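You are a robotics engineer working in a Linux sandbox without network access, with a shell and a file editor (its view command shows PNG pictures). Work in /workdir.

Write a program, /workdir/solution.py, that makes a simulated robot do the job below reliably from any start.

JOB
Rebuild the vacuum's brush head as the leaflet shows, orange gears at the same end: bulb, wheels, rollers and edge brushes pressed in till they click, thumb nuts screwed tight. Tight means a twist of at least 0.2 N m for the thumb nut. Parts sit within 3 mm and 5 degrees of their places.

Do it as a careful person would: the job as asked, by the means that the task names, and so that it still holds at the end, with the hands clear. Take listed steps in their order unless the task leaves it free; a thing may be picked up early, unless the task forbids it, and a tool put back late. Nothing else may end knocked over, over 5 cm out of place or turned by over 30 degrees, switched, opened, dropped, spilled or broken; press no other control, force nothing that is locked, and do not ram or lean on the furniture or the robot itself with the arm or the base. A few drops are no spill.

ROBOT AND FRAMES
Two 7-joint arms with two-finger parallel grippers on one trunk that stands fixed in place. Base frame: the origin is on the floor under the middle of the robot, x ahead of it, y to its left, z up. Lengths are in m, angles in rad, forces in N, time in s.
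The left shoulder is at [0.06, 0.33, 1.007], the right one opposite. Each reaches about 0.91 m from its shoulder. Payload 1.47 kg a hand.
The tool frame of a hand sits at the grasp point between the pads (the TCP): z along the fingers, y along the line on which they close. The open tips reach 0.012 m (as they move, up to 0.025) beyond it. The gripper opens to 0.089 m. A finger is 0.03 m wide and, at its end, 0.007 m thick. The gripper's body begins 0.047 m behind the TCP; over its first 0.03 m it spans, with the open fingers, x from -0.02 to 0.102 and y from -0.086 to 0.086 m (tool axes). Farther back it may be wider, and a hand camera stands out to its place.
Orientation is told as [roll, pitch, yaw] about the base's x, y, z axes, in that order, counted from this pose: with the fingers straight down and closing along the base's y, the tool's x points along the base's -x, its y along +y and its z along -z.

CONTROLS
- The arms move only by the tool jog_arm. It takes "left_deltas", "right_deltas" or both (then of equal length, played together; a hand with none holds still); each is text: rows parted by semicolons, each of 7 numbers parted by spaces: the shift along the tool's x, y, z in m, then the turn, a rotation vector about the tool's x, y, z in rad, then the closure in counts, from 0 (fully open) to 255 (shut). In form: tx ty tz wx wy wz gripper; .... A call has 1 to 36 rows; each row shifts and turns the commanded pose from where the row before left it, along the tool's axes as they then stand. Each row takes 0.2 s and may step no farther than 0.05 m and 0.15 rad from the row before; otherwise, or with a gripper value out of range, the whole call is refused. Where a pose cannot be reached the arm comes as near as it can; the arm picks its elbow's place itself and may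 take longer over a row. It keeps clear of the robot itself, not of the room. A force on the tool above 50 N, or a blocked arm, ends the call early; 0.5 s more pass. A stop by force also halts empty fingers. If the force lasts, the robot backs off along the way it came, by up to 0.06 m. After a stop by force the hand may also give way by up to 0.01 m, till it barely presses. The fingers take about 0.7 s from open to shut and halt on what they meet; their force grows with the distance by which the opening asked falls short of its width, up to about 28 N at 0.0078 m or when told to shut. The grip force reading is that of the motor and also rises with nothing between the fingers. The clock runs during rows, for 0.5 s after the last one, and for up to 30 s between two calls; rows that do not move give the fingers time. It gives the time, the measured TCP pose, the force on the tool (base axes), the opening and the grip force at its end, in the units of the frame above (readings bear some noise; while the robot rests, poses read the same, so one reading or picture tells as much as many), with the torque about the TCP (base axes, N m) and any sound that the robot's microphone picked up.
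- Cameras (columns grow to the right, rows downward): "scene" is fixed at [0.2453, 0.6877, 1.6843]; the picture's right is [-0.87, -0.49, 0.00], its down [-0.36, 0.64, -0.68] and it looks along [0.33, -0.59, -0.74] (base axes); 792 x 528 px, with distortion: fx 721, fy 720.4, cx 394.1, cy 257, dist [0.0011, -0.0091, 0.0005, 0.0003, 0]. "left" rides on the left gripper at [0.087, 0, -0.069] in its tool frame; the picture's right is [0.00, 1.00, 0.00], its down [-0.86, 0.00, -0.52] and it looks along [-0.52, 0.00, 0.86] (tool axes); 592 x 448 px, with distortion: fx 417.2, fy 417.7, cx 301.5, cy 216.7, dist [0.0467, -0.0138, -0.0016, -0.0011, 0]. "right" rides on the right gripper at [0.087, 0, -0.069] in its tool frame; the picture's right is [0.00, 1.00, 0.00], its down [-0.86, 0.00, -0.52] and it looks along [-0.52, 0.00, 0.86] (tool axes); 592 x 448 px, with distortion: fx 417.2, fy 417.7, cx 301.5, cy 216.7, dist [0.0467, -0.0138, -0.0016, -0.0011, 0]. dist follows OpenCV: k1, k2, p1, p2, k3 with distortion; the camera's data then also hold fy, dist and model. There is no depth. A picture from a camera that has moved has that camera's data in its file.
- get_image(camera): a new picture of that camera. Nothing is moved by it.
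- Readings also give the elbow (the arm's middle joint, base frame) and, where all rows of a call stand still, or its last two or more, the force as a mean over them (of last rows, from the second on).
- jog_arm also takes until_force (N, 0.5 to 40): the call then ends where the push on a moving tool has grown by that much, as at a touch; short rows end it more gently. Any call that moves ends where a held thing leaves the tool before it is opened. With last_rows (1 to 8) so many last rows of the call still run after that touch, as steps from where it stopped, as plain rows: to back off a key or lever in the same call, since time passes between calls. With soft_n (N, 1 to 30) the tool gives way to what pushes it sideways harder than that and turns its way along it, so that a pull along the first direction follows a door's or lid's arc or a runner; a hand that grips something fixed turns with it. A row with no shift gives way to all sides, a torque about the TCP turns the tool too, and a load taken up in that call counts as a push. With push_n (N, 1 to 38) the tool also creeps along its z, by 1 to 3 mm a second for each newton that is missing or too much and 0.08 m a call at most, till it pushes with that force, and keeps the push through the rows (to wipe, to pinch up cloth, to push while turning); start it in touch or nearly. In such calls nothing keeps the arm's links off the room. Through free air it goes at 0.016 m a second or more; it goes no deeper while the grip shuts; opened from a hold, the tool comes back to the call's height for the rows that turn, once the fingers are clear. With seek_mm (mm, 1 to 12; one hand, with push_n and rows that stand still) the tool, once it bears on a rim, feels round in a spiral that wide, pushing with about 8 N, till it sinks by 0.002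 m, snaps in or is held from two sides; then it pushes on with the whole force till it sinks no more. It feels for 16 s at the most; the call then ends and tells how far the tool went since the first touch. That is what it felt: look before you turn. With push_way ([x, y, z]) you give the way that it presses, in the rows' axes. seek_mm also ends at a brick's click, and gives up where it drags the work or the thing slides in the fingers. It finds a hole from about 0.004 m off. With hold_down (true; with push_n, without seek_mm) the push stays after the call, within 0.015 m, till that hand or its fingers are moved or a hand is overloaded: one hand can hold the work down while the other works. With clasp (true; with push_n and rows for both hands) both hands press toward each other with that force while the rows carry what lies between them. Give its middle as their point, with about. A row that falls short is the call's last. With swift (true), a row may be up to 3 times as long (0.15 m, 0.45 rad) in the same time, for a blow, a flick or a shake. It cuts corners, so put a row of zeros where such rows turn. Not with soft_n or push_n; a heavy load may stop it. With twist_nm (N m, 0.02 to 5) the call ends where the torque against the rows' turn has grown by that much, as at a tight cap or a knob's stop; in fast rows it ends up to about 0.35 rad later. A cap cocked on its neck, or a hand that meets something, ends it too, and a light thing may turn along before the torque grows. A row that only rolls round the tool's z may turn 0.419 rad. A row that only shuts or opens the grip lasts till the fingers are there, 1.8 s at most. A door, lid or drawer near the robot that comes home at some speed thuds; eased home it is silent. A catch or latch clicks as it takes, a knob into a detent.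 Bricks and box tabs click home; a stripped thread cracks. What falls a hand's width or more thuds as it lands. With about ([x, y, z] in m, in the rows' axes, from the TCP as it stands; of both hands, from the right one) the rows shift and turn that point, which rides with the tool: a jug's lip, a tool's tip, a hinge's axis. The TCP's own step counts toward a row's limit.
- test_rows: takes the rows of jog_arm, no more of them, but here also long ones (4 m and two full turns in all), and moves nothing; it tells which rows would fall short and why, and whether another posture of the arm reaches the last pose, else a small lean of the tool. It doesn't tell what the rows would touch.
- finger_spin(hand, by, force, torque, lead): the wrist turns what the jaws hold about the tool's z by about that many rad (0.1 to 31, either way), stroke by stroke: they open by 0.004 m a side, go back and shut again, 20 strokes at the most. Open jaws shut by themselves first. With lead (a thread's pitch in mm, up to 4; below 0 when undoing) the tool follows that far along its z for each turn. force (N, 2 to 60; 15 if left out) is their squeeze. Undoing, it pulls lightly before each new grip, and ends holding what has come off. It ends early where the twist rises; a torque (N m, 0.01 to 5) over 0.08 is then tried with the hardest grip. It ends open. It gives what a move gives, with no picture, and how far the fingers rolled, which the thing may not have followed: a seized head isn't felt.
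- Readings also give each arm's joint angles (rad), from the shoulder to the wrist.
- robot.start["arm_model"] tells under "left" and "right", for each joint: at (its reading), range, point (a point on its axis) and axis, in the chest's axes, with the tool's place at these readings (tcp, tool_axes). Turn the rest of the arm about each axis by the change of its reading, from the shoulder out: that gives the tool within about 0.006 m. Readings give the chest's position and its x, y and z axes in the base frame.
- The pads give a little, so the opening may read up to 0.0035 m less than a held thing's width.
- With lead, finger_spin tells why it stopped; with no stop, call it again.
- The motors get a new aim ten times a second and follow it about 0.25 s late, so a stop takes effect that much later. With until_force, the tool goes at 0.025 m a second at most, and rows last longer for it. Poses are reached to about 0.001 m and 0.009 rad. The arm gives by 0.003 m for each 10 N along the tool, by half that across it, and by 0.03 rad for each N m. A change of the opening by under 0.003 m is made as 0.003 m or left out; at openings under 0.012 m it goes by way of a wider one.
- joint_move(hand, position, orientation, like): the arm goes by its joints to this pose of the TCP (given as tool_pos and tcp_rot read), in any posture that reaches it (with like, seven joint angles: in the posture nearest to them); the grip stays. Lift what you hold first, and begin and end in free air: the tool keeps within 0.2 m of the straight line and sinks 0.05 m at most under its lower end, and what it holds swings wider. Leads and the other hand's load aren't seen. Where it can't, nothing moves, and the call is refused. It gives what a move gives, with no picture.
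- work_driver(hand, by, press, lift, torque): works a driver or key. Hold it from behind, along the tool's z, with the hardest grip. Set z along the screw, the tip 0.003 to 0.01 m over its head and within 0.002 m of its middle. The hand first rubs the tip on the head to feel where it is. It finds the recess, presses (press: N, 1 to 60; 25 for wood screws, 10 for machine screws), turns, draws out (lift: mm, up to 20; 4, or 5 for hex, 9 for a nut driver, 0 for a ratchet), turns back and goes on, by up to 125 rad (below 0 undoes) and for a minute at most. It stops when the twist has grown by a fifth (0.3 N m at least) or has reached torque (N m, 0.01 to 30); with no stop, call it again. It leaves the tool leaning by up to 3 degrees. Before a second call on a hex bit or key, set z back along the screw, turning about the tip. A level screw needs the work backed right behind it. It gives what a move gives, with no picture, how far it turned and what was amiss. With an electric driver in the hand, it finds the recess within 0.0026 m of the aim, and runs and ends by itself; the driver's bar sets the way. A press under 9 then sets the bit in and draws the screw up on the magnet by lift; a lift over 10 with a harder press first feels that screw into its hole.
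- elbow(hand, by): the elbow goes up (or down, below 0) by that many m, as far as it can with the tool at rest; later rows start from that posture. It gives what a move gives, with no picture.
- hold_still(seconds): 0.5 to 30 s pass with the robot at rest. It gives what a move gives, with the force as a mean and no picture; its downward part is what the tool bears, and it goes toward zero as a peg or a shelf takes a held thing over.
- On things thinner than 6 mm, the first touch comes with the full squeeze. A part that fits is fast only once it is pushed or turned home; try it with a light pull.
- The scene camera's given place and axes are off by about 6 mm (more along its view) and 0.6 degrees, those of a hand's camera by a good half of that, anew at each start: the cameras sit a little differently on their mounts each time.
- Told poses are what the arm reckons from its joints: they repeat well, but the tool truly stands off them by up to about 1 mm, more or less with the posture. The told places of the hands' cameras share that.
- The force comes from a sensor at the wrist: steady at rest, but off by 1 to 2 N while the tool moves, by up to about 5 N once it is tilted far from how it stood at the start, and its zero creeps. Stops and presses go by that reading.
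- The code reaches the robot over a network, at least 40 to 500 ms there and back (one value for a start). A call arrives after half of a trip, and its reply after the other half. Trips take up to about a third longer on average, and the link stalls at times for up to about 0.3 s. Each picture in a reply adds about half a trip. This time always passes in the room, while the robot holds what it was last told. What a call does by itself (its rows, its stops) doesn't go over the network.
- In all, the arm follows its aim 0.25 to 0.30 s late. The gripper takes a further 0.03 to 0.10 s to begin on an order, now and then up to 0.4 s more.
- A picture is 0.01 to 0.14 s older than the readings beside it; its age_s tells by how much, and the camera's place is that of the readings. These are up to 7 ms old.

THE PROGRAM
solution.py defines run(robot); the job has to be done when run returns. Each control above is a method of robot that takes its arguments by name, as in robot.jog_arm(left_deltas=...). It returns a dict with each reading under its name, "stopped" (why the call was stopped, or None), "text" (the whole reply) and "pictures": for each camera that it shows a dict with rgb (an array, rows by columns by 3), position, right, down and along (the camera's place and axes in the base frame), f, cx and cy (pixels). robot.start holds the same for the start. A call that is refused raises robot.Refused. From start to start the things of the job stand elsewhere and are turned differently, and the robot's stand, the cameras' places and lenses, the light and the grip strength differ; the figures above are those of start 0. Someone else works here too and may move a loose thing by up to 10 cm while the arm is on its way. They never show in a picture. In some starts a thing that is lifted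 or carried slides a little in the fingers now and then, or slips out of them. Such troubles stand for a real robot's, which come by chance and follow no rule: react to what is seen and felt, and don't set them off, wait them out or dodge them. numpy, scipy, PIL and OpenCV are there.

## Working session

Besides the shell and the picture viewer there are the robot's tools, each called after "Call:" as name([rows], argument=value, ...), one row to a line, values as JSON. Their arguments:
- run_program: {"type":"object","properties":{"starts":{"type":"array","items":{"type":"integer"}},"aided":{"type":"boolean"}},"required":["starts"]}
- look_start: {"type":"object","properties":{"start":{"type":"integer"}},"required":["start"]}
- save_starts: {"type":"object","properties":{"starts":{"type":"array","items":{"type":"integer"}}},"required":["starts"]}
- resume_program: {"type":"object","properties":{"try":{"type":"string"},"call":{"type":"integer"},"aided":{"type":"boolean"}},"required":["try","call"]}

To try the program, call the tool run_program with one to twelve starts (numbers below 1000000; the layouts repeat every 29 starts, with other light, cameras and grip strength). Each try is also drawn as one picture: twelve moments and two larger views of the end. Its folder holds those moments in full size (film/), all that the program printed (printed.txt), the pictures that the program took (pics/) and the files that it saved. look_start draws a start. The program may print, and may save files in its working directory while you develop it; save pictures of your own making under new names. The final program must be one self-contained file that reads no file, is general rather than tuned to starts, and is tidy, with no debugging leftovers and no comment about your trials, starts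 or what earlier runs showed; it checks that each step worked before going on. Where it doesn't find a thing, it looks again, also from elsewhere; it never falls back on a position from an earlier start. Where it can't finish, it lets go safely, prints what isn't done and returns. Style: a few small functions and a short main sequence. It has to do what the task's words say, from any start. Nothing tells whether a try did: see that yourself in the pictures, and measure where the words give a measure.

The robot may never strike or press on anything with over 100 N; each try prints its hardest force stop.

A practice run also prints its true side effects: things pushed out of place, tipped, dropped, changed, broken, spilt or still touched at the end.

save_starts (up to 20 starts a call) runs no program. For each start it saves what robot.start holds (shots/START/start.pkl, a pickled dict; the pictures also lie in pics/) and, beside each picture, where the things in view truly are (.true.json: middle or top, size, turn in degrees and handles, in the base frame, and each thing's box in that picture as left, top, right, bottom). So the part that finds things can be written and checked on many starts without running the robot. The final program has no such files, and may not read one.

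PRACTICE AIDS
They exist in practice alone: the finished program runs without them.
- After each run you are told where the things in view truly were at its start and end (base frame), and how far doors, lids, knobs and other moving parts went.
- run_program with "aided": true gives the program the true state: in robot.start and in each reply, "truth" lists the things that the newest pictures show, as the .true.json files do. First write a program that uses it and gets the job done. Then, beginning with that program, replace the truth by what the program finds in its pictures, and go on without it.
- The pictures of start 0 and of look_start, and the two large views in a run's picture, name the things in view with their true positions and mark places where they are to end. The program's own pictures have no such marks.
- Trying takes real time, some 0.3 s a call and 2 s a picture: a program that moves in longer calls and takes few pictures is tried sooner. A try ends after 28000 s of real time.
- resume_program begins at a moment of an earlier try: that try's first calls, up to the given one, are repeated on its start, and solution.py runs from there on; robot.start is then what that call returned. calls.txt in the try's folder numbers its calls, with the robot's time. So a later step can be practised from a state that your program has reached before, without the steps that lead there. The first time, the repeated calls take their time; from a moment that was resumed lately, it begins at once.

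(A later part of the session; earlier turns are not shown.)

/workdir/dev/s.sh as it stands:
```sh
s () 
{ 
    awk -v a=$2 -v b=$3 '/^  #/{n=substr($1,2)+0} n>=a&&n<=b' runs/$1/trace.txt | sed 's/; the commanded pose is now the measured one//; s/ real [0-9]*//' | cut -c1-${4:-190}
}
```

View /workdir/view/a.png

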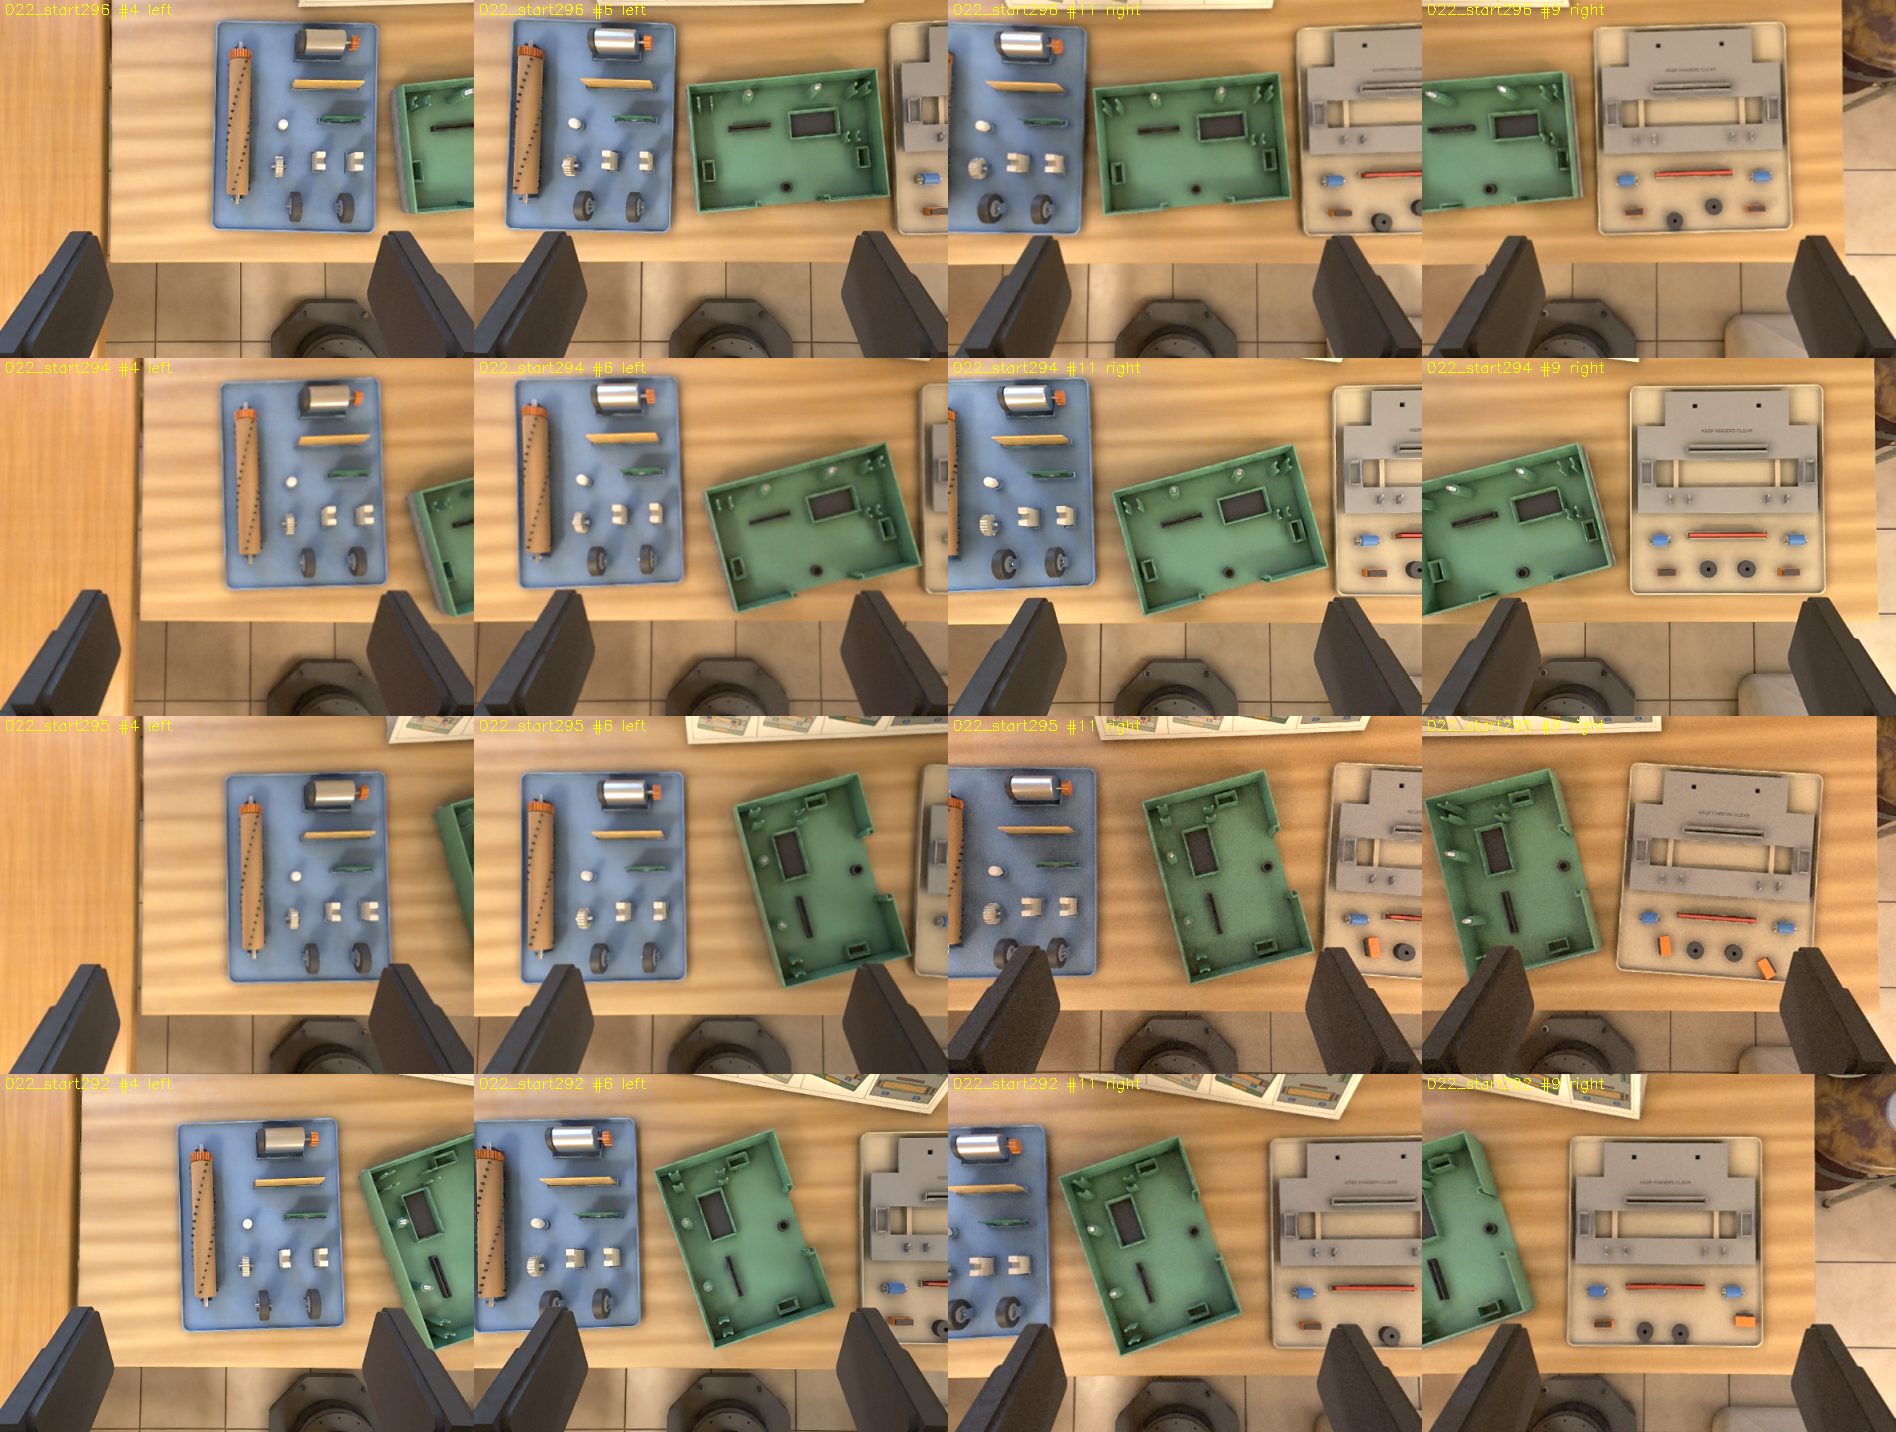

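```bash
cd /workdir; source dev/s.sh; s 022_start295 426 470 175; echo ...; s 022_start295 590 700 175 | grep -v "pic "
```

```text
  #426 pic right 
    match shell span 0.012 -> 0.68 [565.2, -66.1, -0.2, -0.0, -0.3, -94.2]
    seatfit squeegee 3 views 0.63 out 0.3 [-0.2, -0.1, 0.2]
    seatfit squeegee 3 views 0.62 out 1.1 [-0.2, 0.2, 0.4]
    inspect squeegee true [1.1, 1.0, 1.3] yaw 86.0 tilt 0
--- state 426 edge brush
    slide drive tray [629.2, 362.2, -0.2, -0.0, -0.1, -90.8]
    slide sole tray [676.6, -417.2, -0.8, -0.1, -0.1, -90.2]
    slide shell [565.1, -66.0, 0.2, -0.0, -0.3, -94.2]
    next_move === edge brush right (1, 29.4, 1, (0, 0, 0)) grasp [16.3, -0.0, 19.4, 61.6, -0.0, 169.1] open [0.045 0.045] 
  #427 t1271 jog_a R  [546.2, -281.4, 82.4] [0.4, 50.3, 100.6] F [-0.5, 0.7, 0.4] T [-0.06, -0.03, 0.01] w59.6 f0   
  #428 pic right 
    match sole tray span 0.012 -> 0.63 [676.9, -418.0, -0.7, 0.1, -0.1, -90.2]
    match edge brush span 0.015 -> 0.61 [-78.7, -120.7, 9.7, 122.6, 9.4, -122.6]
    locate edge brush local [-78.7, -120.7, 9.7, 6.9, -89.8, 7.0] true [0.5, 1.9, 1.1] yaw 101.0 tilt 90
  #429 t1273 jog_a R  [549.1, -293.8, 47.6] [0.2, 50.1, 98.8] F [-0.7, 0.4, 0.1] T [-0.05, -0.05, 0.05] w45.6 f0   
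  #430 t1275 jog_a R {'until_force': 5} [553.5, -314.0, 30.3] [0.1, 50.0, 98.8] F [-0.6, 0.8, 0.8] T [-0.07, -0.03, 0.0] w45.6 f0  row 1 (right hand): FORCE; the commanded pos
  #431 t1277 jog_a R  [549.0, -287.3, 52.8] [0.1, 50.0, 98.8] F [-0.3, 0.5, -0.1] T [-0.09, -0.02, 0.0] w45.6 f0   
Mishap: the fingers did not get hold of the edge brush.
  #432 t1279 jog_a R  [548.6, -287.8, 83.1] [0.1, 50.0, 98.8] F [-0.4, 0.3, 0.1] T [-0.05, -0.02, 0.01] w45.6 f0   
  #433 t1280 jog_a R  [548.1, -287.8, 145.0] [0.1, 49.9, 98.9] F [-0.7, 0.5, -0.2] T [-0.09, -0.06, 0.04] w45.6 f0   
  #434 t1284 jog_a R  [598.2, -339.4, 240.2] [0.0, 0.1, 178.8] F [0.3, 0.0, 0.5] T [-0.01, 0.07, -0.04] w88.8 f0   
  #435 pic right 
  #436 t1287 jog_a R  [566.5, -379.6, 240.0] [-0.1, 0.1, 104.5] F [0.3, -0.1, 0.4] T [0.01, 0.07, -0.04] w88.8 f0   
  #437 pic right 
  #438 t1292 jog_a R  [568.2, -299.0, 240.5] [-0.1, 0.1, -106.2] F [0.4, 0.0, 0.2] T [0.0, 0.07, -0.04] w88.8 f0   
  #439 pic right 
    rummage edge brush 3 views span 0.120 -> 0.59 [558.0, -342.5, 759.2, -60.2, -73.6, -61.6]
  #440 t1324 jog_a R  [547.4, -342.5, 101.2] [0.1, -0.1, 178.4] F [0.3, -0.2, 0.2] T [0.02, 0.06, -0.03] w88.8 f0   
  #441 pic right 
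  #442 t1327 jog_a R  [555.5, -332.6, 102.2] [0.1, 0.0, 103.9] F [0.3, -0.4, 0.3] T [0.07, 0.08, -0.04] w88.8 f0   
  #443 pic right 
  #444 t1332 jog_a R  [555.5, -352.3, 101.6] [0.2, 0.2, -106.9] F [0.3, -0.1, 0.0] T [0.01, 0.08, -0.04] w88.8 f0   
  #445 pic right 
    rummage edge brush 3 views span 0.012 -> 0.69 [558.2, -342.4, 759.8, -60.2, -70.8, -61.8]
    hunt edge brush on sole tray [-75.2, -119.0, 10.6, 118.0, 9.7, -123.9] true [-0.2, 0.4, 0.2] yaw 101.0 tilt 90
    slide drive tray [629.2, 362.2, -0.2, -0.0, -0.1, -90.8]
    slide sole tray [676.9, -418.0, -0.7, 0.1, -0.1, -90.2]
    slide shell [565.1, -66.0, 0.2, -0.0, -0.3, -94.2]
    next_move === edge brush right (1, 29.4, 1, (0, 0, 0)) grasp [-16.3, 0.0, 19.4, 0.0, -40.0, 0.0] open [0.037 0.045] 
  #446 t1349 jog_a R  [549.1, -287.8, 85.3] [1.8, 47.4, 102.0] F [-0.4, 0.6, 0.3] T [-0.06, -0.02, 0.0] w60.0 f0   
  #447 pic right 
    match sole tray span 0.012 -> 0.58 [679.9, -420.9, -0.8, 0.1, -0.0, -89.5]
    confirm edge brush True 0.67 seat 163.6
    locate edge brush local [-79.3, -121.0, 10.6, 118.8, 8.1, -124.8] true [-0.2, 0.6, 0.3] yaw 101.0 tilt 90
  #448 t1352 jog_a R  [551.0, -298.8, 50.5] [1.8, 47.3, 101.1] F [-0.4, 0.4, 0.4] T [-0.04, -0.01, 0.0] w36.9 f0   
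  #449 t1354 jog_a R {'until_force': 5} [554.7, -318.8, 31.7] [1.8, 47.4, 101.0] F [-0.4, 0.3, 0.5] T [-0.04, -0.02, 0.0] w36.9 f0  row 1 (right hand): FORCE; the commanded po
  #450 t1356 jog_a R  [550.5, -293.5, 55.7] [1.8, 47.3, 101.1] F [-0.3, 0.3, 0.2] T [-0.05, 0.0, -0.01] w36.9 f0   
Mishap: the fingers did not get hold of the edge brush.
  #451 t1357 jog_a R  [550.7, -293.5, 86.2] [2.0, 46.8, 101.2] F [-0.5, 0.3, 0.3] T [-0.04, -0.03, 0.01] w36.9 f0   
  #452 t1358 jog_a R  [550.5, -293.8, 145.2] [2.1, 46.8, 101.3] F [-0.2, 0.5, 0.2] T [-0.07, 0.01, -0.02] w36.9 f0   
  #453 t1363 jog_a R  [600.6, -344.1, 239.5] [0.0, 0.1, 178.4] F [0.2, -0.2, 0.3] T [0.01, 0.07, -0.05] w88.8 f0   
  #454 pic right 
  #455 t1366 jog_a R  [567.9, -384.4, 239.4] [-0.2, -0.2, 103.7] F [0.4, -0.3, 0.6] T [0.03, 0.09, -0.03] w88.8 f0   
  #456 pic right 
  #457 t1371 jog_a R  [569.9, -302.1, 238.9] [0.1, 0.2, -106.9] F [0.1, -0.2, 0.4] T [0.01, 0.05, -0.04] w88.8 f0   
  #458 pic right 
    rummage edge brush 3 views span 0.120 -> 0.61 [557.4, -342.7, 759.5, -75.6, 63.9, 79.2]
  #459 t1401 jog_a R  [547.1, -342.0, 101.1] [-0.1, -0.3, 178.4] F [0.4, -0.2, 0.6] T [0.01, 0.09, -0.04] w88.8 f0   
  #460 pic right 
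  #461 t1404 jog_a R  [554.7, -333.4, 100.8] [0.0, 0.1, 103.9] F [0.4, -0.2, 0.4] T [0.01, 0.09, -0.04] w88.8 f0   
  #462 pic right 
  #463 t1409 jog_a R  [554.3, -352.4, 101.1] [0.0, 0.2, -107.1] F [0.1, -0.2, 0.4] T [0.0, 0.05, -0.05] w88.8 f0   
  #464 pic right 
    rummage edge brush 3 views span 0.012 -> 0.66 [557.6, -342.5, 759.7, -59.4, -73.1, -63.8]
    hunt edge brush on sole tray [-79.4, -121.6, 10.6, 8.7, -87.4, 6.5] true [0.4, 0.5, 0.3] yaw 101.0 tilt 90
    slide drive tray [629.2, 362.2, -0.2, -0.0, -0.1, -90.8]
    slide sole tray [679.9, -420.9, -0.8, 0.1, -0.0, -89.5]
    slide shell [565.1, -66.0, 0.2, -0.0, -0.3, -94.2]
    next_move === edge brush right (1, 29.4, 1, (0, 0, 0)) grasp [16.3, -0.0, 19.4, 61.6, -0.0, 169.1] open [0.045 0.045] 
  #465 t1427 jog_a R  [546.3, -288.3, 84.8] [-2.2, 47.9, 98.7] F [-0.6, 0.6, 0.2] T [-0.08, -0.04, 0.03] w60.0 f0   
  #466 pic right 
    match sole tray span 0.012 -> 0.63 [679.8, -421.3, -0.5, 0.0, 0.0, -89.4]
    confirm edge brush True 0.69 seat 164.3
    locate edge brush local [-79.2, -120.5, 10.6, 8.6, -87.5, 6.4] true [-0.4, 1.4, -0.1] yaw 101.0 tilt 90
  #467 t1429 jog_a R  [549.0, -300.3, 50.2] [-2.4, 47.8, 98.5] F [-0.3, 0.5, 0.1] T [-0.08, -0.01, -0.02] w44.8 f0   
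  #468 t1431 jog_a R {'until_force': 5} [554.1, -320.6, 31.5] [-2.3, 47.9, 98.6] F [-0.6, 0.2, 0.9] T [-0.12, 0.03, -0.02] w44.8 f0  row 1 (right hand): FORCE; the commanded p
  #469 t1433 jog_a R  [548.7, -295.4, 55.0] [-2.4, 47.8, 98.5] F [-0.3, 0.4, 0.1] T [-0.07, 0.0, -0.02] w44.8 f0   
Mishap: the fingers did not get hold of the edge brush.
  #470 t1435 jog_a R  [548.5, -295.6, 84.3] [-2.4, 47.8, 98.6] F [-0.4, 0.5, -0.1] T [-0.11, -0.02, -0.01] w44.8 f0   
...
  #590 t1871 jog_a R  [572.5, -393.0, 240.2] [-0.1, 0.1, 102.6] F [0.4, 0.3, 0.1] T [-0.07, 0.09, -0.05] w88.8 f0   
  #592 t1876 jog_a R  [576.0, -311.7, 240.6] [-0.1, 0.0, -108.1] F [0.3, 0.2, -0.1] T [-0.05, 0.07, -0.06] w88.8 f0   
    rummage edge brush 3 views span 0.120 -> 0.59 [564.0, -353.9, 762.5, 91.2, -74.2, 78.3]
  #594 t1897 jog_a R  [554.2, -353.3, 104.0] [0.0, -0.1, 177.3] F [0.3, 0.2, 0.0] T [-0.05, 0.07, -0.05] w88.8 f0   
  #596 t1900 jog_a R  [561.7, -344.1, 104.6] [-0.3, -0.1, 102.7] F [0.5, 0.2, 0.1] T [-0.04, 0.1, -0.04] w88.8 f0   
  #598 t1906 jog_a R  [560.2, -363.5, 103.3] [0.0, 0.1, -108.2] F [0.3, 0.1, 0.1] T [-0.04, 0.08, -0.06] w88.8 f0   
    rummage edge brush 3 views span 0.012 -> 0.71 [563.4, -352.9, 760.0, -60.9, -74.4, -59.1]
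    hunt edge brush on sole tray [-77.4, -121.2, 10.0, 121.7, 10.6, -120.5] true [0.6, -0.1, 0.0] yaw 102.0 tilt 90
    slide drive tray [629.2, 362.2, -0.2, -0.0, -0.1, -90.8]
    slide sole tray [686.5, -427.2, -0.0, 0.0, 0.0, -88.5]
    slide shell [565.1, -66.0, 0.2, -0.0, -0.3, -94.2]
    next_move === edge brush left (1, 29.4, 1, (0, 0, 0)) grasp [-19.4, 0.0, 16.3, 0.0, -50.0, 0.0] open [0.037 0.045] SPARE [526.4, 172.8, 10.5, 0.0, -14.9, 0.0]
  #600 t1916 jog_a R  [419.9, -419.5, 230.1] [0.1, 0.3, -180.0] F [0.3, 0.2, 0.0] T [-0.04, 0.08, -0.05] w88.8 f0   
  #601 t1921 jog_a L  [553.6, -306.6, 92.6] [1.2, 40.7, 103.1] F [0.1, -0.3, 0.4] T [0.14, 0.0, -0.05] w60.0 f0   
    match sole tray span 0.012 -> 0.62 [687.3, -428.4, -0.1, 0.0, -0.0, -88.3]
    confirm edge brush True 0.80 seat 174.8
    locate edge brush local [-78.7, -121.0, 10.0, 121.9, 10.2, -120.6] true [-0.1, 0.3, 0.2] yaw 102.0 tilt 90
  #603 t1923 jog_a L  [556.5, -315.6, 55.1] [1.2, 40.6, 103.1] F [-0.1, -0.6, 0.3] T [0.18, -0.02, -0.03] w37.2 f0   
  #604 t1925 jog_a L {'until_force': 5} [562.5, -337.4, 32.4] [0.9, 40.7, 103.0] F [0.6, 0.1, 3.5] T [0.17, -0.04, -0.04] w37.2 f1   
  #605 t1926 jog_a L  [563.3, -336.9, 32.7] [0.6, 40.5, 102.9] F [1.7, 0.3, 3.9] T [0.23, -0.12, -0.01] w30.0 f28   
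  #606 t1928 jog_a L  [562.3, -336.5, 54.7] [1.2, 40.3, 103.1] F [-0.1, -0.7, 0.5] T [0.2, -0.02, -0.02] w30.0 f29   
  #607 t1933 jog_a L  [543.7, 172.3, 105.7] [0.1, -34.9, 179.9] F [0.4, -0.8, -1.0] T [0.17, 0.11, -0.11] w30.0 f28   
  #608 t1937 jog_a L {'until_force': 6} [544.4, 172.8, 35.5] [0.1, -34.9, 179.9] F [0.3, -0.7, -0.1] T [0.15, 0.03, -0.1] w30.0 f28   
  #609 t1938 jog_a L {'until_force': 6} [544.2, 172.6, 32.2] [0.1, -34.9, 179.9] F [-0.4, -0.8, 0.1] T [0.21, 0.08, -0.12] w30.0 f28   
  #610 t1939 jog_a L {'until_force': 4} [544.2, 172.6, 32.2] [0.1, -34.9, 179.9] F [0.0, -0.5, -0.3] T [0.16, 0.05, -0.09] w30.0 f28  row 3 (left hand): FORCE; the commanded p
    lower edge brush HIGH 0.4
  #611 t1940 jog_a L  [544.2, 172.6, 32.2] [0.1, -34.9, 179.9] F [-0.2, -0.9, -0.5] T [0.18, 0.01, -0.12] w44.8 f0   
  #612 t1942 jog_a L  [559.6, 173.2, 53.3] [0.1, -34.8, 179.9] F [0.1, -0.6, -0.9] T [0.14, 0.06, -0.1] w44.8 f0   
    slide drive tray [629.2, 362.2, -0.2, -0.0, -0.1, -90.8]
    slide sole tray [687.3, -428.4, -0.1, 0.0, -0.0, -88.3]
    slide shell [565.1, -66.0, 0.2, -0.0, -0.3, -94.2]
    next_move === edge brush right (1, 29.4, 1, (0, 0, 0)) grasp [-4.4, 0.0, 25.0, 0.0, -10.0, 0.0] open [0.045 0.045] 
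  #613 t1945 jog_a L  [421.0, 418.2, 230.8] [0.0, -0.2, -180.0] F [-0.1, -1.0, -0.4] T [0.22, -0.04, -0.03] w44.8 f0   
  #614 t1947 joint L  [420.0, 419.6, 230.1] [-0.1, 0.1, -179.9] F [0.0, -0.3, 0.1] T [0.11, -0.03, -0.03] w44.8 f0   
  #615 t1952 jog_a R  [518.4, 173.3, 109.8] [0.0, 5.2, -179.9] F [0.3, 0.5, 0.1] T [-0.1, 0.09, -0.06] w60.0 f0 q3 0.41  
    match edge brush span 0.015 -> 0.71 [531.0, 172.1, 9.3, 0.1, 0.0, 179.5]
    locate edge brush local [531.0, 172.1, 9.3, 0.1, 0.0, 179.5] true [-0.0, -0.1, -0.3] yaw -1.0 tilt 0
    next_move === edge brush left (1, 29.4, 1, (0, 0, 0)) grasp [0.0, 0.0, 25.3, 0.0, 0.0, 0.0] open [0.045 0.045] 
  #617 t1957 jog_a R  [420.3, -419.1, 230.6] [0.1, 0.3, -179.8] F [0.4, 0.4, 0.0] T [-0.08, 0.1, -0.05] w60.0 f0   
  #618 t1960 jog_a L  [530.4, 171.5, 109.8] [0.0, -0.2, 179.6] F [-0.6, -0.6, 0.0] T [0.15, -0.11, -0.03] w60.0 f0   
    match edge brush span 0.015 -> 0.68 [530.5, 172.1, 9.3, -0.0, 0.1, -0.5]
    locate edge brush local [530.5, 172.1, 9.3, 0.2, 0.0, 179.5] true [0.5, -0.1, -0.3] yaw -1.0 tilt 0
  #620 t1961 jog_a L  [531.4, 172.3, 70.4] [0.0, -0.2, 179.7] F [0.0, -0.6, -0.4] T [0.15, -0.01, -0.04] w44.8 f0   
  #621 t1963 jog_a L {'until_force': 5} [530.5, 172.1, 34.8] [0.0, -0.2, 179.7] F [0.0, -0.6, 0.2] T [0.15, -0.02, -0.03] w44.8 f0   
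  #622 t1965 jog_a L  [530.6, 172.1, 35.2] [0.0, -0.1, 179.2] F [-0.1, -0.8, 0.2] T [0.19, -0.03, -0.03] w30.0 f28   
  #623 t1966 jog_a L  [530.8, 172.2, 60.4] [0.0, -0.1, 179.2] F [-0.2, -0.4, -0.3] T [0.12, -0.05, -0.04] w30.0 f28   
  #624 t1970 jog_a L  [522.0, -190.1, 157.4] [0.0, -0.3, -94.2] F [0.3, -0.4, -0.7] T [0.13, 0.04, -0.03] w30.0 f28   
    held edge brush true [0.0, 0.3, 0.5] yaw 86.0 tilt 0
    match shell span 0.012 -> 0.63 [565.6, -65.6, 0.3, -0.2, 0.1, -94.5]
  #626 t1976 jog_a L {'until_force': 6} [523.0, -189.4, 100.9] [0.1, -0.3, -94.3] F [-0.4, -0.4, 0.0] T [0.13, -0.08, -0.03] w30.0 f28   
    held edge brush true [-0.0, 0.6, -0.0] yaw 86.0 tilt 0
  #628 t1977 jog_a L {'until_force': 6} [522.6, -189.6, 97.4] [-0.1, -0.1, -94.6] F [-0.5, -0.6, 0.3] T [0.15, -0.09, -0.03] w30.0 f28   
  #629 t1979 jog_a L {'until_force': 4} [523.9, -188.9, 87.0] [-0.1, -0.1, -94.5] F [-0.5, -0.1, -0.3] T [0.1, -0.03, -0.03] w30.0 f28  row 8 (left hand): FORCE; the commanded
    lower edge brush HIGH 3.9
  #630 t1985 jog_a L {'push_n': 4} [523.6, -189.7, 84.7] [0.1, -0.1, -94.5] F [0.5, -0.5, 2.8] T [0.11, -0.03, -0.03] w30.0 f28   
  #631 t1987 jog_a L {'push_n': 2, 'soft_n': 1} [523.6, -189.4, 84.7] [0.1, -0.1, -94.5] F [0.0, -0.3, 2.7] T [0.17, -0.04, -0.03] w30.0 f28   
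    rub edge brush 0.002 RUBBED 1.7
  #632 t1988 jog_a L {'until_force': 4} [523.6, -189.8, 84.7] [0.0, 0.0, -94.5] F [0.3, -0.3, 1.3] T [0.14, 0.01, -0.03] w30.0 f28  row 3 (left hand): FORCE; the commanded pos
    lower edge brush HIGH 1.6
  #633 t1989 jog_a L  [522.7, -189.0, 84.8] [0.0, 0.0, -94.5] F [-0.3, -0.7, -0.1] T [0.17, -0.08, -0.03] w44.8 f0   
  #634 t1991 jog_a L  [522.8, -188.6, 110.6] [0.0, 0.0, -94.5] F [-0.2, -0.5, 0.0] T [0.13, -0.05, -0.03] w44.8 f0   
  #635 t1995 jog_a L  [519.0, -184.9, 158.6] [0.0, 0.1, 131.5] F [-0.4, -0.5, 0.4] T [0.15, -0.07, -0.04] w88.8 f0 q3 0.49  
  #637 t1998 jog_a L  [526.5, -184.1, 157.4] [-0.1, 0.2, 57.1] F [-0.6, -0.4, -0.3] T [0.12, -0.11, -0.03] w88.8 f0 q3 0.70  
  #639 t2003 jog_a L  [517.7, -191.9, 157.8] [0.0, -0.3, -153.8] F [-0.1, -0.6, 0.0] T [0.16, -0.03, -0.02] w88.8 f0   
    match shell span 0.012 -> 0.62 [565.9, -66.6, 0.8, 0.0, -0.1, -94.2]
    seatfit edge brush 3 views 0.53 out 1.2 [-0.8, -0.5, 0.3]
    seatfit edge brush 3 views 0.50 out 4.3 [-1.1, -0.4, 2.4]
    inspect edge brush true [-0.6, 1.7, 1.6] yaw 86.0 tilt 0
  #641 t2010 jog_a L  [523.1, -190.4, 109.0] [0.0, 0.0, -94.2] F [-0.3, -0.1, -0.2] T [0.09, -0.06, -0.03] w0.0 f20   
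  #642 t2013 jog_a L {'until_force': 4} [523.4, -190.8, 93.0] [0.0, 0.0, -94.2] F [0.0, -0.1, 0.7] T [0.1, -0.01, -0.04] w0.0 f22  row 8 (left hand): FORCE; the commanded pose
  #643 t2014 jog_a L {'push_n': 15, 'soft_n': 1} [523.9, -191.1, 92.8] [0.5, -0.5, -94.2] F [-2.1, 1.2, 13.0] T [0.17, -0.05, -0.03] w0.0 f22   
  #644 t2016 jog_a L {'push_n': 24, 'soft_n': 1} [523.8, -191.0, 92.6] [0.8, -0.7, -94.2] F [-1.8, 0.6, 23.7] T [0.23, -0.06, -0.03] w0.0 f22   
  #645 t2018 jog_a L {'push_n': 32, 'soft_n': 1} [523.3, -190.4, 91.6] [1.1, -0.9, -94.1] F [-1.2, 0.2, 30.2] T [0.15, -0.05, -0.04] w0.0 f22   [('heard', 'snap')]
  #646 t2019 jog_a L {'push_n': 2, 'soft_n': 1} [521.6, -188.4, 92.0] [0.0, 0.0, -94.2] F [1.4, -2.4, 5.7] T [0.12, -0.08, -0.03] w0.0 f22   
  #647 t2020 jog_a L  [521.7, -188.6, 112.8] [0.0, 0.7, -94.2] F [-0.1, -0.1, -0.4] T [0.12, -0.07, -0.04] w0.0 f19   
--- state 647 edge brush
    slide drive tray [629.2, 362.2, -0.2, -0.0, -0.1, -90.8]
    slide sole tray [687.3, -428.4, -0.1, 0.0, -0.0, -88.3]
    slide shell [566.1, -66.5, 1.2, 0.1, -0.0, -94.3]
    next_move === edge brush right (1, 29.4, 1, (0, 0, 0)) grasp [-21.9, 0.0, 12.7, -90.0, 0.0, 155.9] open [0.034 0.045] SPARE [-10.0, -0.6, 14.5, 23.1, -0.3, 176.8]
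  #648 t2028 jog_a L  [603.2, 419.5, 229.2] [0.2, -0.2, 179.7] F [-0.6, -0.9, 0.2] T [0.19, -0.13, -0.04] w0.0 f19   
  #649 t2029 jog_a L  [599.7, 419.9, 230.2] [-0.3, 0.2, 179.9] F [-0.4, -0.7, 0.0] T [0.17, -0.09, -0.04] w0.0 f20   
  #650 t2032 jog_a R  [570.1, -544.8, 101.2] [-0.2, -29.9, 126.8] F [0.7, -0.4, 0.4] T [0.02, 0.1, -0.03] w60.0 f0   
    match sole tray span 0.012 -> 0.49 [687.1, -428.5, 0.2, 0.0, 0.1, -87.8]
    match edge brush span 0.015 -> 0.70 [79.2, -144.8, 9.7, 109.3, 31.3, -109.1]
    locate edge brush local [79.2, -144.8, 9.7, 109.3, 31.3, -109.1] true [-23.5, 326.2, 48.1] yaw 86.0 tilt 0
    next_move === edge brush right (1, 29.4, 1, (0, 0, 0)) grasp [-21.9, 0.0, 12.7, -90.0, 0.0, 155.9] open [0.045 0.045] SPARE [-10.0, -0.3, 14.4, 23.0, -0.5, 176.3]
  #652 t2045 jog_a R  [524.7, -482.7, 101.6] [0.1, -30.3, -56.1] F [-0.1, 0.7, 0.0] T [-0.13, 0.02, -0.09] w60.0 f0   
    match sole tray span 0.012 -> 0.43 [688.2, -428.7, -1.2, 0.1, 0.1, -87.7]
    match edge brush span 0.015 -> 0.73 [82.7, -144.4, 9.8, -25.9, 87.1, 25.8]
    locate edge brush local [82.7, -144.4, 9.8, -25.9, 87.1, 25.8] true [-25.2, 330.1, 49.5] yaw 86.0 tilt 0
    next_move === edge brush right (1, 29.4, 1, (0, 0, 0)) grasp [-25.0, 0.0, 4.4, -115.7, 0.0, 137.9] open [0.045 0.045] SPARE [-10.1, -1.4, 14.4, 22.9, -0.5, 176.2]
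  #654 t2055 jog_a R  [554.7, -528.8, 107.9] [-0.1, -10.2, 125.1] F [0.2, -0.4, -0.1] T [0.04, 0.06, -0.04] w60.0 f0   
    match sole tray span 0.012 -> 0.44 [686.6, -428.5, -0.5, -0.0, -0.0, -88.1]
    match edge brush span 0.015 -> 0.69 [82.0, -143.1, 9.7, -25.8, 87.3, 25.9]
    locate edge brush local [82.0, -143.1, 9.7, -25.8, 87.3, 25.9] true [-24.3, 328.2, 48.8] yaw 86.0 tilt 0
  #656 t2057 jog_a R  [552.6, -524.4, 69.3] [0.0, -9.9, 124.7] F [0.5, 0.1, 0.1] T [-0.03, 0.09, -0.03] w44.8 f0   
  #657 t2060 jog_a R {'until_force': 5} [548.6, -519.0, 35.1] [0.0, -9.8, 124.7] F [1.4, -1.1, 2.0] T [-0.08, 0.09, 0.01] w44.8 f0   
  #658 t2062 jog_a R  [548.2, -518.8, 35.1] [0.2, -9.7, 124.7] F [0.1, -0.8, 3.6] T [-0.07, 0.15, -0.02] w30.0 f28   
  #659 t2063 jog_a R  [547.5, -518.6, 58.9] [0.2, -9.7, 124.7] F [0.3, 0.1, 0.0] T [-0.04, 0.07, -0.04] w30.0 f28   
  #660 t2068 jog_a R  [685.1, -394.5, 100.0] [-0.1, 65.1, 89.6] F [-0.4, 0.9, 0.0] T [-0.1, -0.02, 0.02] w30.0 f28   
    held edge brush true [-163.0, 231.4, -31.3] yaw 86.0 tilt 0
    match sole tray span 0.012 -> 0.54 [690.2, -427.9, -0.2, 0.1, 0.0, -88.7]
  #662 t2072 jog_a R {'until_force': 6} [688.5, -393.8, 32.6] [0.0, 65.1, 89.3] F [-0.5, 0.9, -0.2] T [-0.12, -0.03, 0.04] w30.0 f28   
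    held edge brush true [-166.2, 230.7, 36.1] yaw 86.0 tilt 0
  #664 t2073 jog_a R {'until_force': 6} [688.6, -394.0, 29.3] [0.0, 65.1, 89.3] F [-0.6, 0.9, -0.3] T [-0.14, -0.02, 0.04] w30.0 f28   
  #665 t2074 jog_a R {'until_force': 4} [688.7, -393.8, 28.1] [0.1, 65.1, 89.3] F [-0.7, 0.8, 0.1] T [-0.15, -0.03, 0.07] w30.0 f28  row 3 (right hand): FORCE; the commanded p
    lower edge brush HIGH 3.2
  #666 t2076 jog_a R  [688.7, -393.8, 28.1] [0.1, 65.1, 89.3] F [-0.7, 0.9, -0.2] T [-0.14, -0.04, 0.06] w44.8 f0   
  #667 t2078 jog_a R  [689.8, -370.2, 39.8] [0.1, 65.1, 89.3] F [-0.6, 0.8, -0.2] T [-0.12, -0.03, 0.04] w44.8 f0   
    slide drive tray [629.2, 362.2, -0.2, -0.0, -0.1, -90.8]
    slide sole tray [690.4, -428.2, -0.3, 0.0, 0.1, -88.7]
    slide shell [566.1, -66.5, 1.2, 0.1, -0.0, -94.3]
    next_move === edge brush right (1, 29.4, 1, (0, 0, 0)) grasp [-4.4, 0.0, 25.0, 0.0, -10.0, 0.0] open [0.045 0.045] 
  #668 t2086 jog_a R  [688.7, -425.3, 114.0] [-0.1, 4.8, -91.1] F [-0.1, 0.3, -0.5] T [-0.06, 0.02, -0.06] w60.0 f0 q3 0.47  
    match sole tray span 0.012 -> 0.56 [689.8, -428.3, -1.1, -0.1, 0.1, -88.4]
    match edge brush span 0.015 -> 0.70 [-13.9, -1.6, 13.3, -0.0, -0.2, 172.1]
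    locate edge brush local [-13.9, -1.6, 13.3, 0.1, -0.0, -7.9] true [-165.9, 227.4, 45.7] yaw 86.0 tilt 0
    next_move === edge brush right (1, 29.4, 1, (0, 0, 0)) grasp [0.0, 0.0, 25.3, 0.0, 0.0, 180.0] open [0.045 0.045] 
  #670 t2095 jog_a R  [688.5, -415.1, 114.2] [0.1, 0.1, 83.9] F [0.2, 0.1, 0.0] T [-0.03, 0.06, -0.05] w60.0 f0   
    match sole tray span 0.012 -> 0.53 [684.8, -429.2, -0.5, -0.1, -0.2, -88.3]
    match edge brush span 0.015 -> 0.71 [-13.9, 4.0, 13.3, 0.4, 0.0, 172.7]
    locate edge brush local [-13.9, 4.0, 13.3, -0.0, 0.2, -7.3] true [-166.3, 228.2, 45.2] yaw 86.0 tilt 0
  #672 t2097 jog_a R  [690.1, -414.9, 77.2] [-0.5, 0.1, 84.4] F [1.0, -0.1, 0.6] T [-0.01, 0.16, -0.05] w44.8 f0   
  #673 t2100 jog_a R {'until_force': 5} [685.8, -414.9, 33.5] [0.0, -0.2, 84.4] F [0.3, 0.3, 0.2] T [-0.05, 0.07, -0.05] w44.8 f0   
  #674 t2101 jog_a R  [685.9, -415.6, 33.9] [0.4, -0.3, 84.4] F [0.2, 0.1, 0.0] T [0.0, 0.04, -0.05] w30.0 f28   
  #675 t2103 jog_a R  [685.7, -416.1, 59.3] [0.4, -0.3, 84.4] F [0.0, 0.3, -0.2] T [-0.04, 0.04, -0.05] w30.0 f28   
  #676 t2108 jog_a R  [542.9, 61.3, 155.3] [0.0, -0.3, 85.7] F [-0.2, 0.4, -0.2] T [-0.06, 0.01, -0.05] w30.0 f28   
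    held edge brush true [-10.9, -123.0, -95.2] yaw -95.0 tilt 11
    match shell span 0.012 -> 0.64 [565.2, -65.6, 0.1, 0.0, -0.0, -94.4]
  #678 t2114 jog_a R {'until_force': 6} [542.1, 62.7, 96.6] [0.1, -0.3, 85.7] F [0.2, 0.3, 0.2] T [-0.06, 0.04, -0.04] w30.0 f28   
    held edge brush true [-10.1, -124.4, -36.5] yaw -95.0 tilt 11
  #680 t2115 jog_a R {'until_force': 6} [542.4, 62.5, 92.3] [0.1, -0.3, 85.7] F [0.3, 0.1, 0.1] T [-0.03, 0.07, -0.05] w30.0 f28   
  #681 t2117 jog_a R {'until_force': 4} [542.1, 63.8, 84.5] [0.1, -0.3, 85.7] F [0.5, 0.1, 0.6] T [-0.01, 0.06, -0.05] w30.0 f28  row 7 (right hand): FORCE; the commanded pose
    lower edge brush HIGH 7.2
  #682 t2123 jog_a R {'push_n': 4} [542.9, 63.2, 79.8] [0.2, 0.1, 85.6] F [-1.1, -1.8, 4.0] T [-0.06, 0.07, -0.07] w30.0 f28   
  #683 t2125 jog_a R {'push_n': 2, 'soft_n': 1} [542.4, 62.9, 79.8] [0.2, 0.0, 85.7] F [0.9, 0.8, 2.7] T [0.01, 0.05, -0.06] w30.0 f29   
    rub edge brush 0.002 RUBBED 2.5
  #684 t2126 jog_a R {'until_force': 4} [542.4, 62.7, 79.9] [0.3, 0.1, 85.7] F [0.7, 0.3, 1.2] T [0.0, 0.06, -0.05] w30.0 f28  row 3 (right hand): FORCE; the commanded pose no
    lower edge brush HIGH 2.6
  #685 t2127 jog_a R  [542.4, 62.7, 79.7] [0.3, 0.1, 85.7] F [0.2, 0.0, 0.1] T [0.0, 0.05, -0.04] w44.8 f0   
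  #686 t2129 jog_a R  [542.2, 62.4, 105.7] [0.2, 0.0, 85.7] F [0.3, 0.2, 0.0] T [-0.04, 0.06, -0.05] w44.8 f0   
  #687 t2133 jog_a R  [536.6, 60.6, 156.5] [0.3, 0.1, -140.9] F [0.3, 0.1, 0.1] T [-0.02, 0.07, -0.05] w88.8 f0 q3 0.45  
  #689 t2136 jog_a R  [535.8, 68.0, 156.4] [-0.2, 0.1, 144.4] F [0.1, 0.1, 0.2] T [-0.02, 0.04, -0.06] w88.8 f0   
  #691 t2141 jog_a R  [544.1, 58.4, 156.4] [0.0, 0.3, -66.1] F [0.0, 0.1, 0.3] T [-0.01, 0.04, -0.05] w88.8 f0 q3 0.68  
    match shell span 0.012 -> 0.56 [565.6, -64.8, 0.1, 0.1, -0.2, -94.7]
    seatfit edge brush 3 views 0.56 out 0.8 [0.2, -0.5, 0.4]
    seatfit edge brush 3 views 0.58 out 3.2 [1.6, -0.2, 1.2]
    inspect edge brush true [-9.6, -124.9, -17.5] yaw -95.0 tilt 11
  #693 t2154 jog_a R  [542.9, 64.1, 107.2] [0.0, 0.1, 85.4] F [0.1, 0.2, 0.3] T [-0.03, 0.05, -0.06] w0.0 f23   
  #694 t2156 jog_a R {'until_force': 4} [543.0, 64.5, 92.6] [0.0, 0.1, 85.6] F [0.2, 0.2, 0.7] T [-0.05, 0.07, -0.05] w0.0 f23  row 7 (right hand): FORCE; the commanded pose n
  #695 t2158 jog_a R {'push_n': 15, 'soft_n': 1} [543.3, 64.9, 92.4] [-0.5, -0.2, 85.5] F [-0.2, -0.2, 13.2] T [-0.04, 0.08, -0.05] w0.0 f22   
  #696 t2159 jog_a R {'push_n': 24, 'soft_n': 1} [543.2, 65.0, 92.2] [-0.9, -0.2, 85.3] F [-0.4, -0.6, 22.7] T [-0.06, 0.07, -0.05] w0.0 f22   
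  #697 t2161 jog_a R {'push_n': 32, 'soft_n': 1} [542.9, 65.0, 92.1] [-1.2, -0.4, 85.3] F [-0.1, -0.5, 31.2] T [-0.06, 0.06, -0.05] w0.0 f21   
  #698 t2163 jog_a R {'push_n': 38, 'soft_n': 1} [542.5, 64.8, 91.1] [-1.4, -0.5, 85.3] F [-1.0, -1.5, 37.6] T [-0.09, 0.13, -0.05] w0.0 f22   [('heard', 'snap')]
  #699 t2164 jog_a R {'push_n': 2, 'soft_n': 1} [537.8, 61.9, 91.7] [-0.2, 0.5, 85.3] F [2.5, 2.8, 5.3] T [0.04, 0.03, -0.06] w0.0 f22   
  #700 t2165 jog_a R  [542.0, 62.4, 112.3] [0.2, 0.8, 85.3] F [0.2, 0.2, 0.2] T [-0.03, 0.05, -0.06] w0.0 f22   
--- state 700 trays
```

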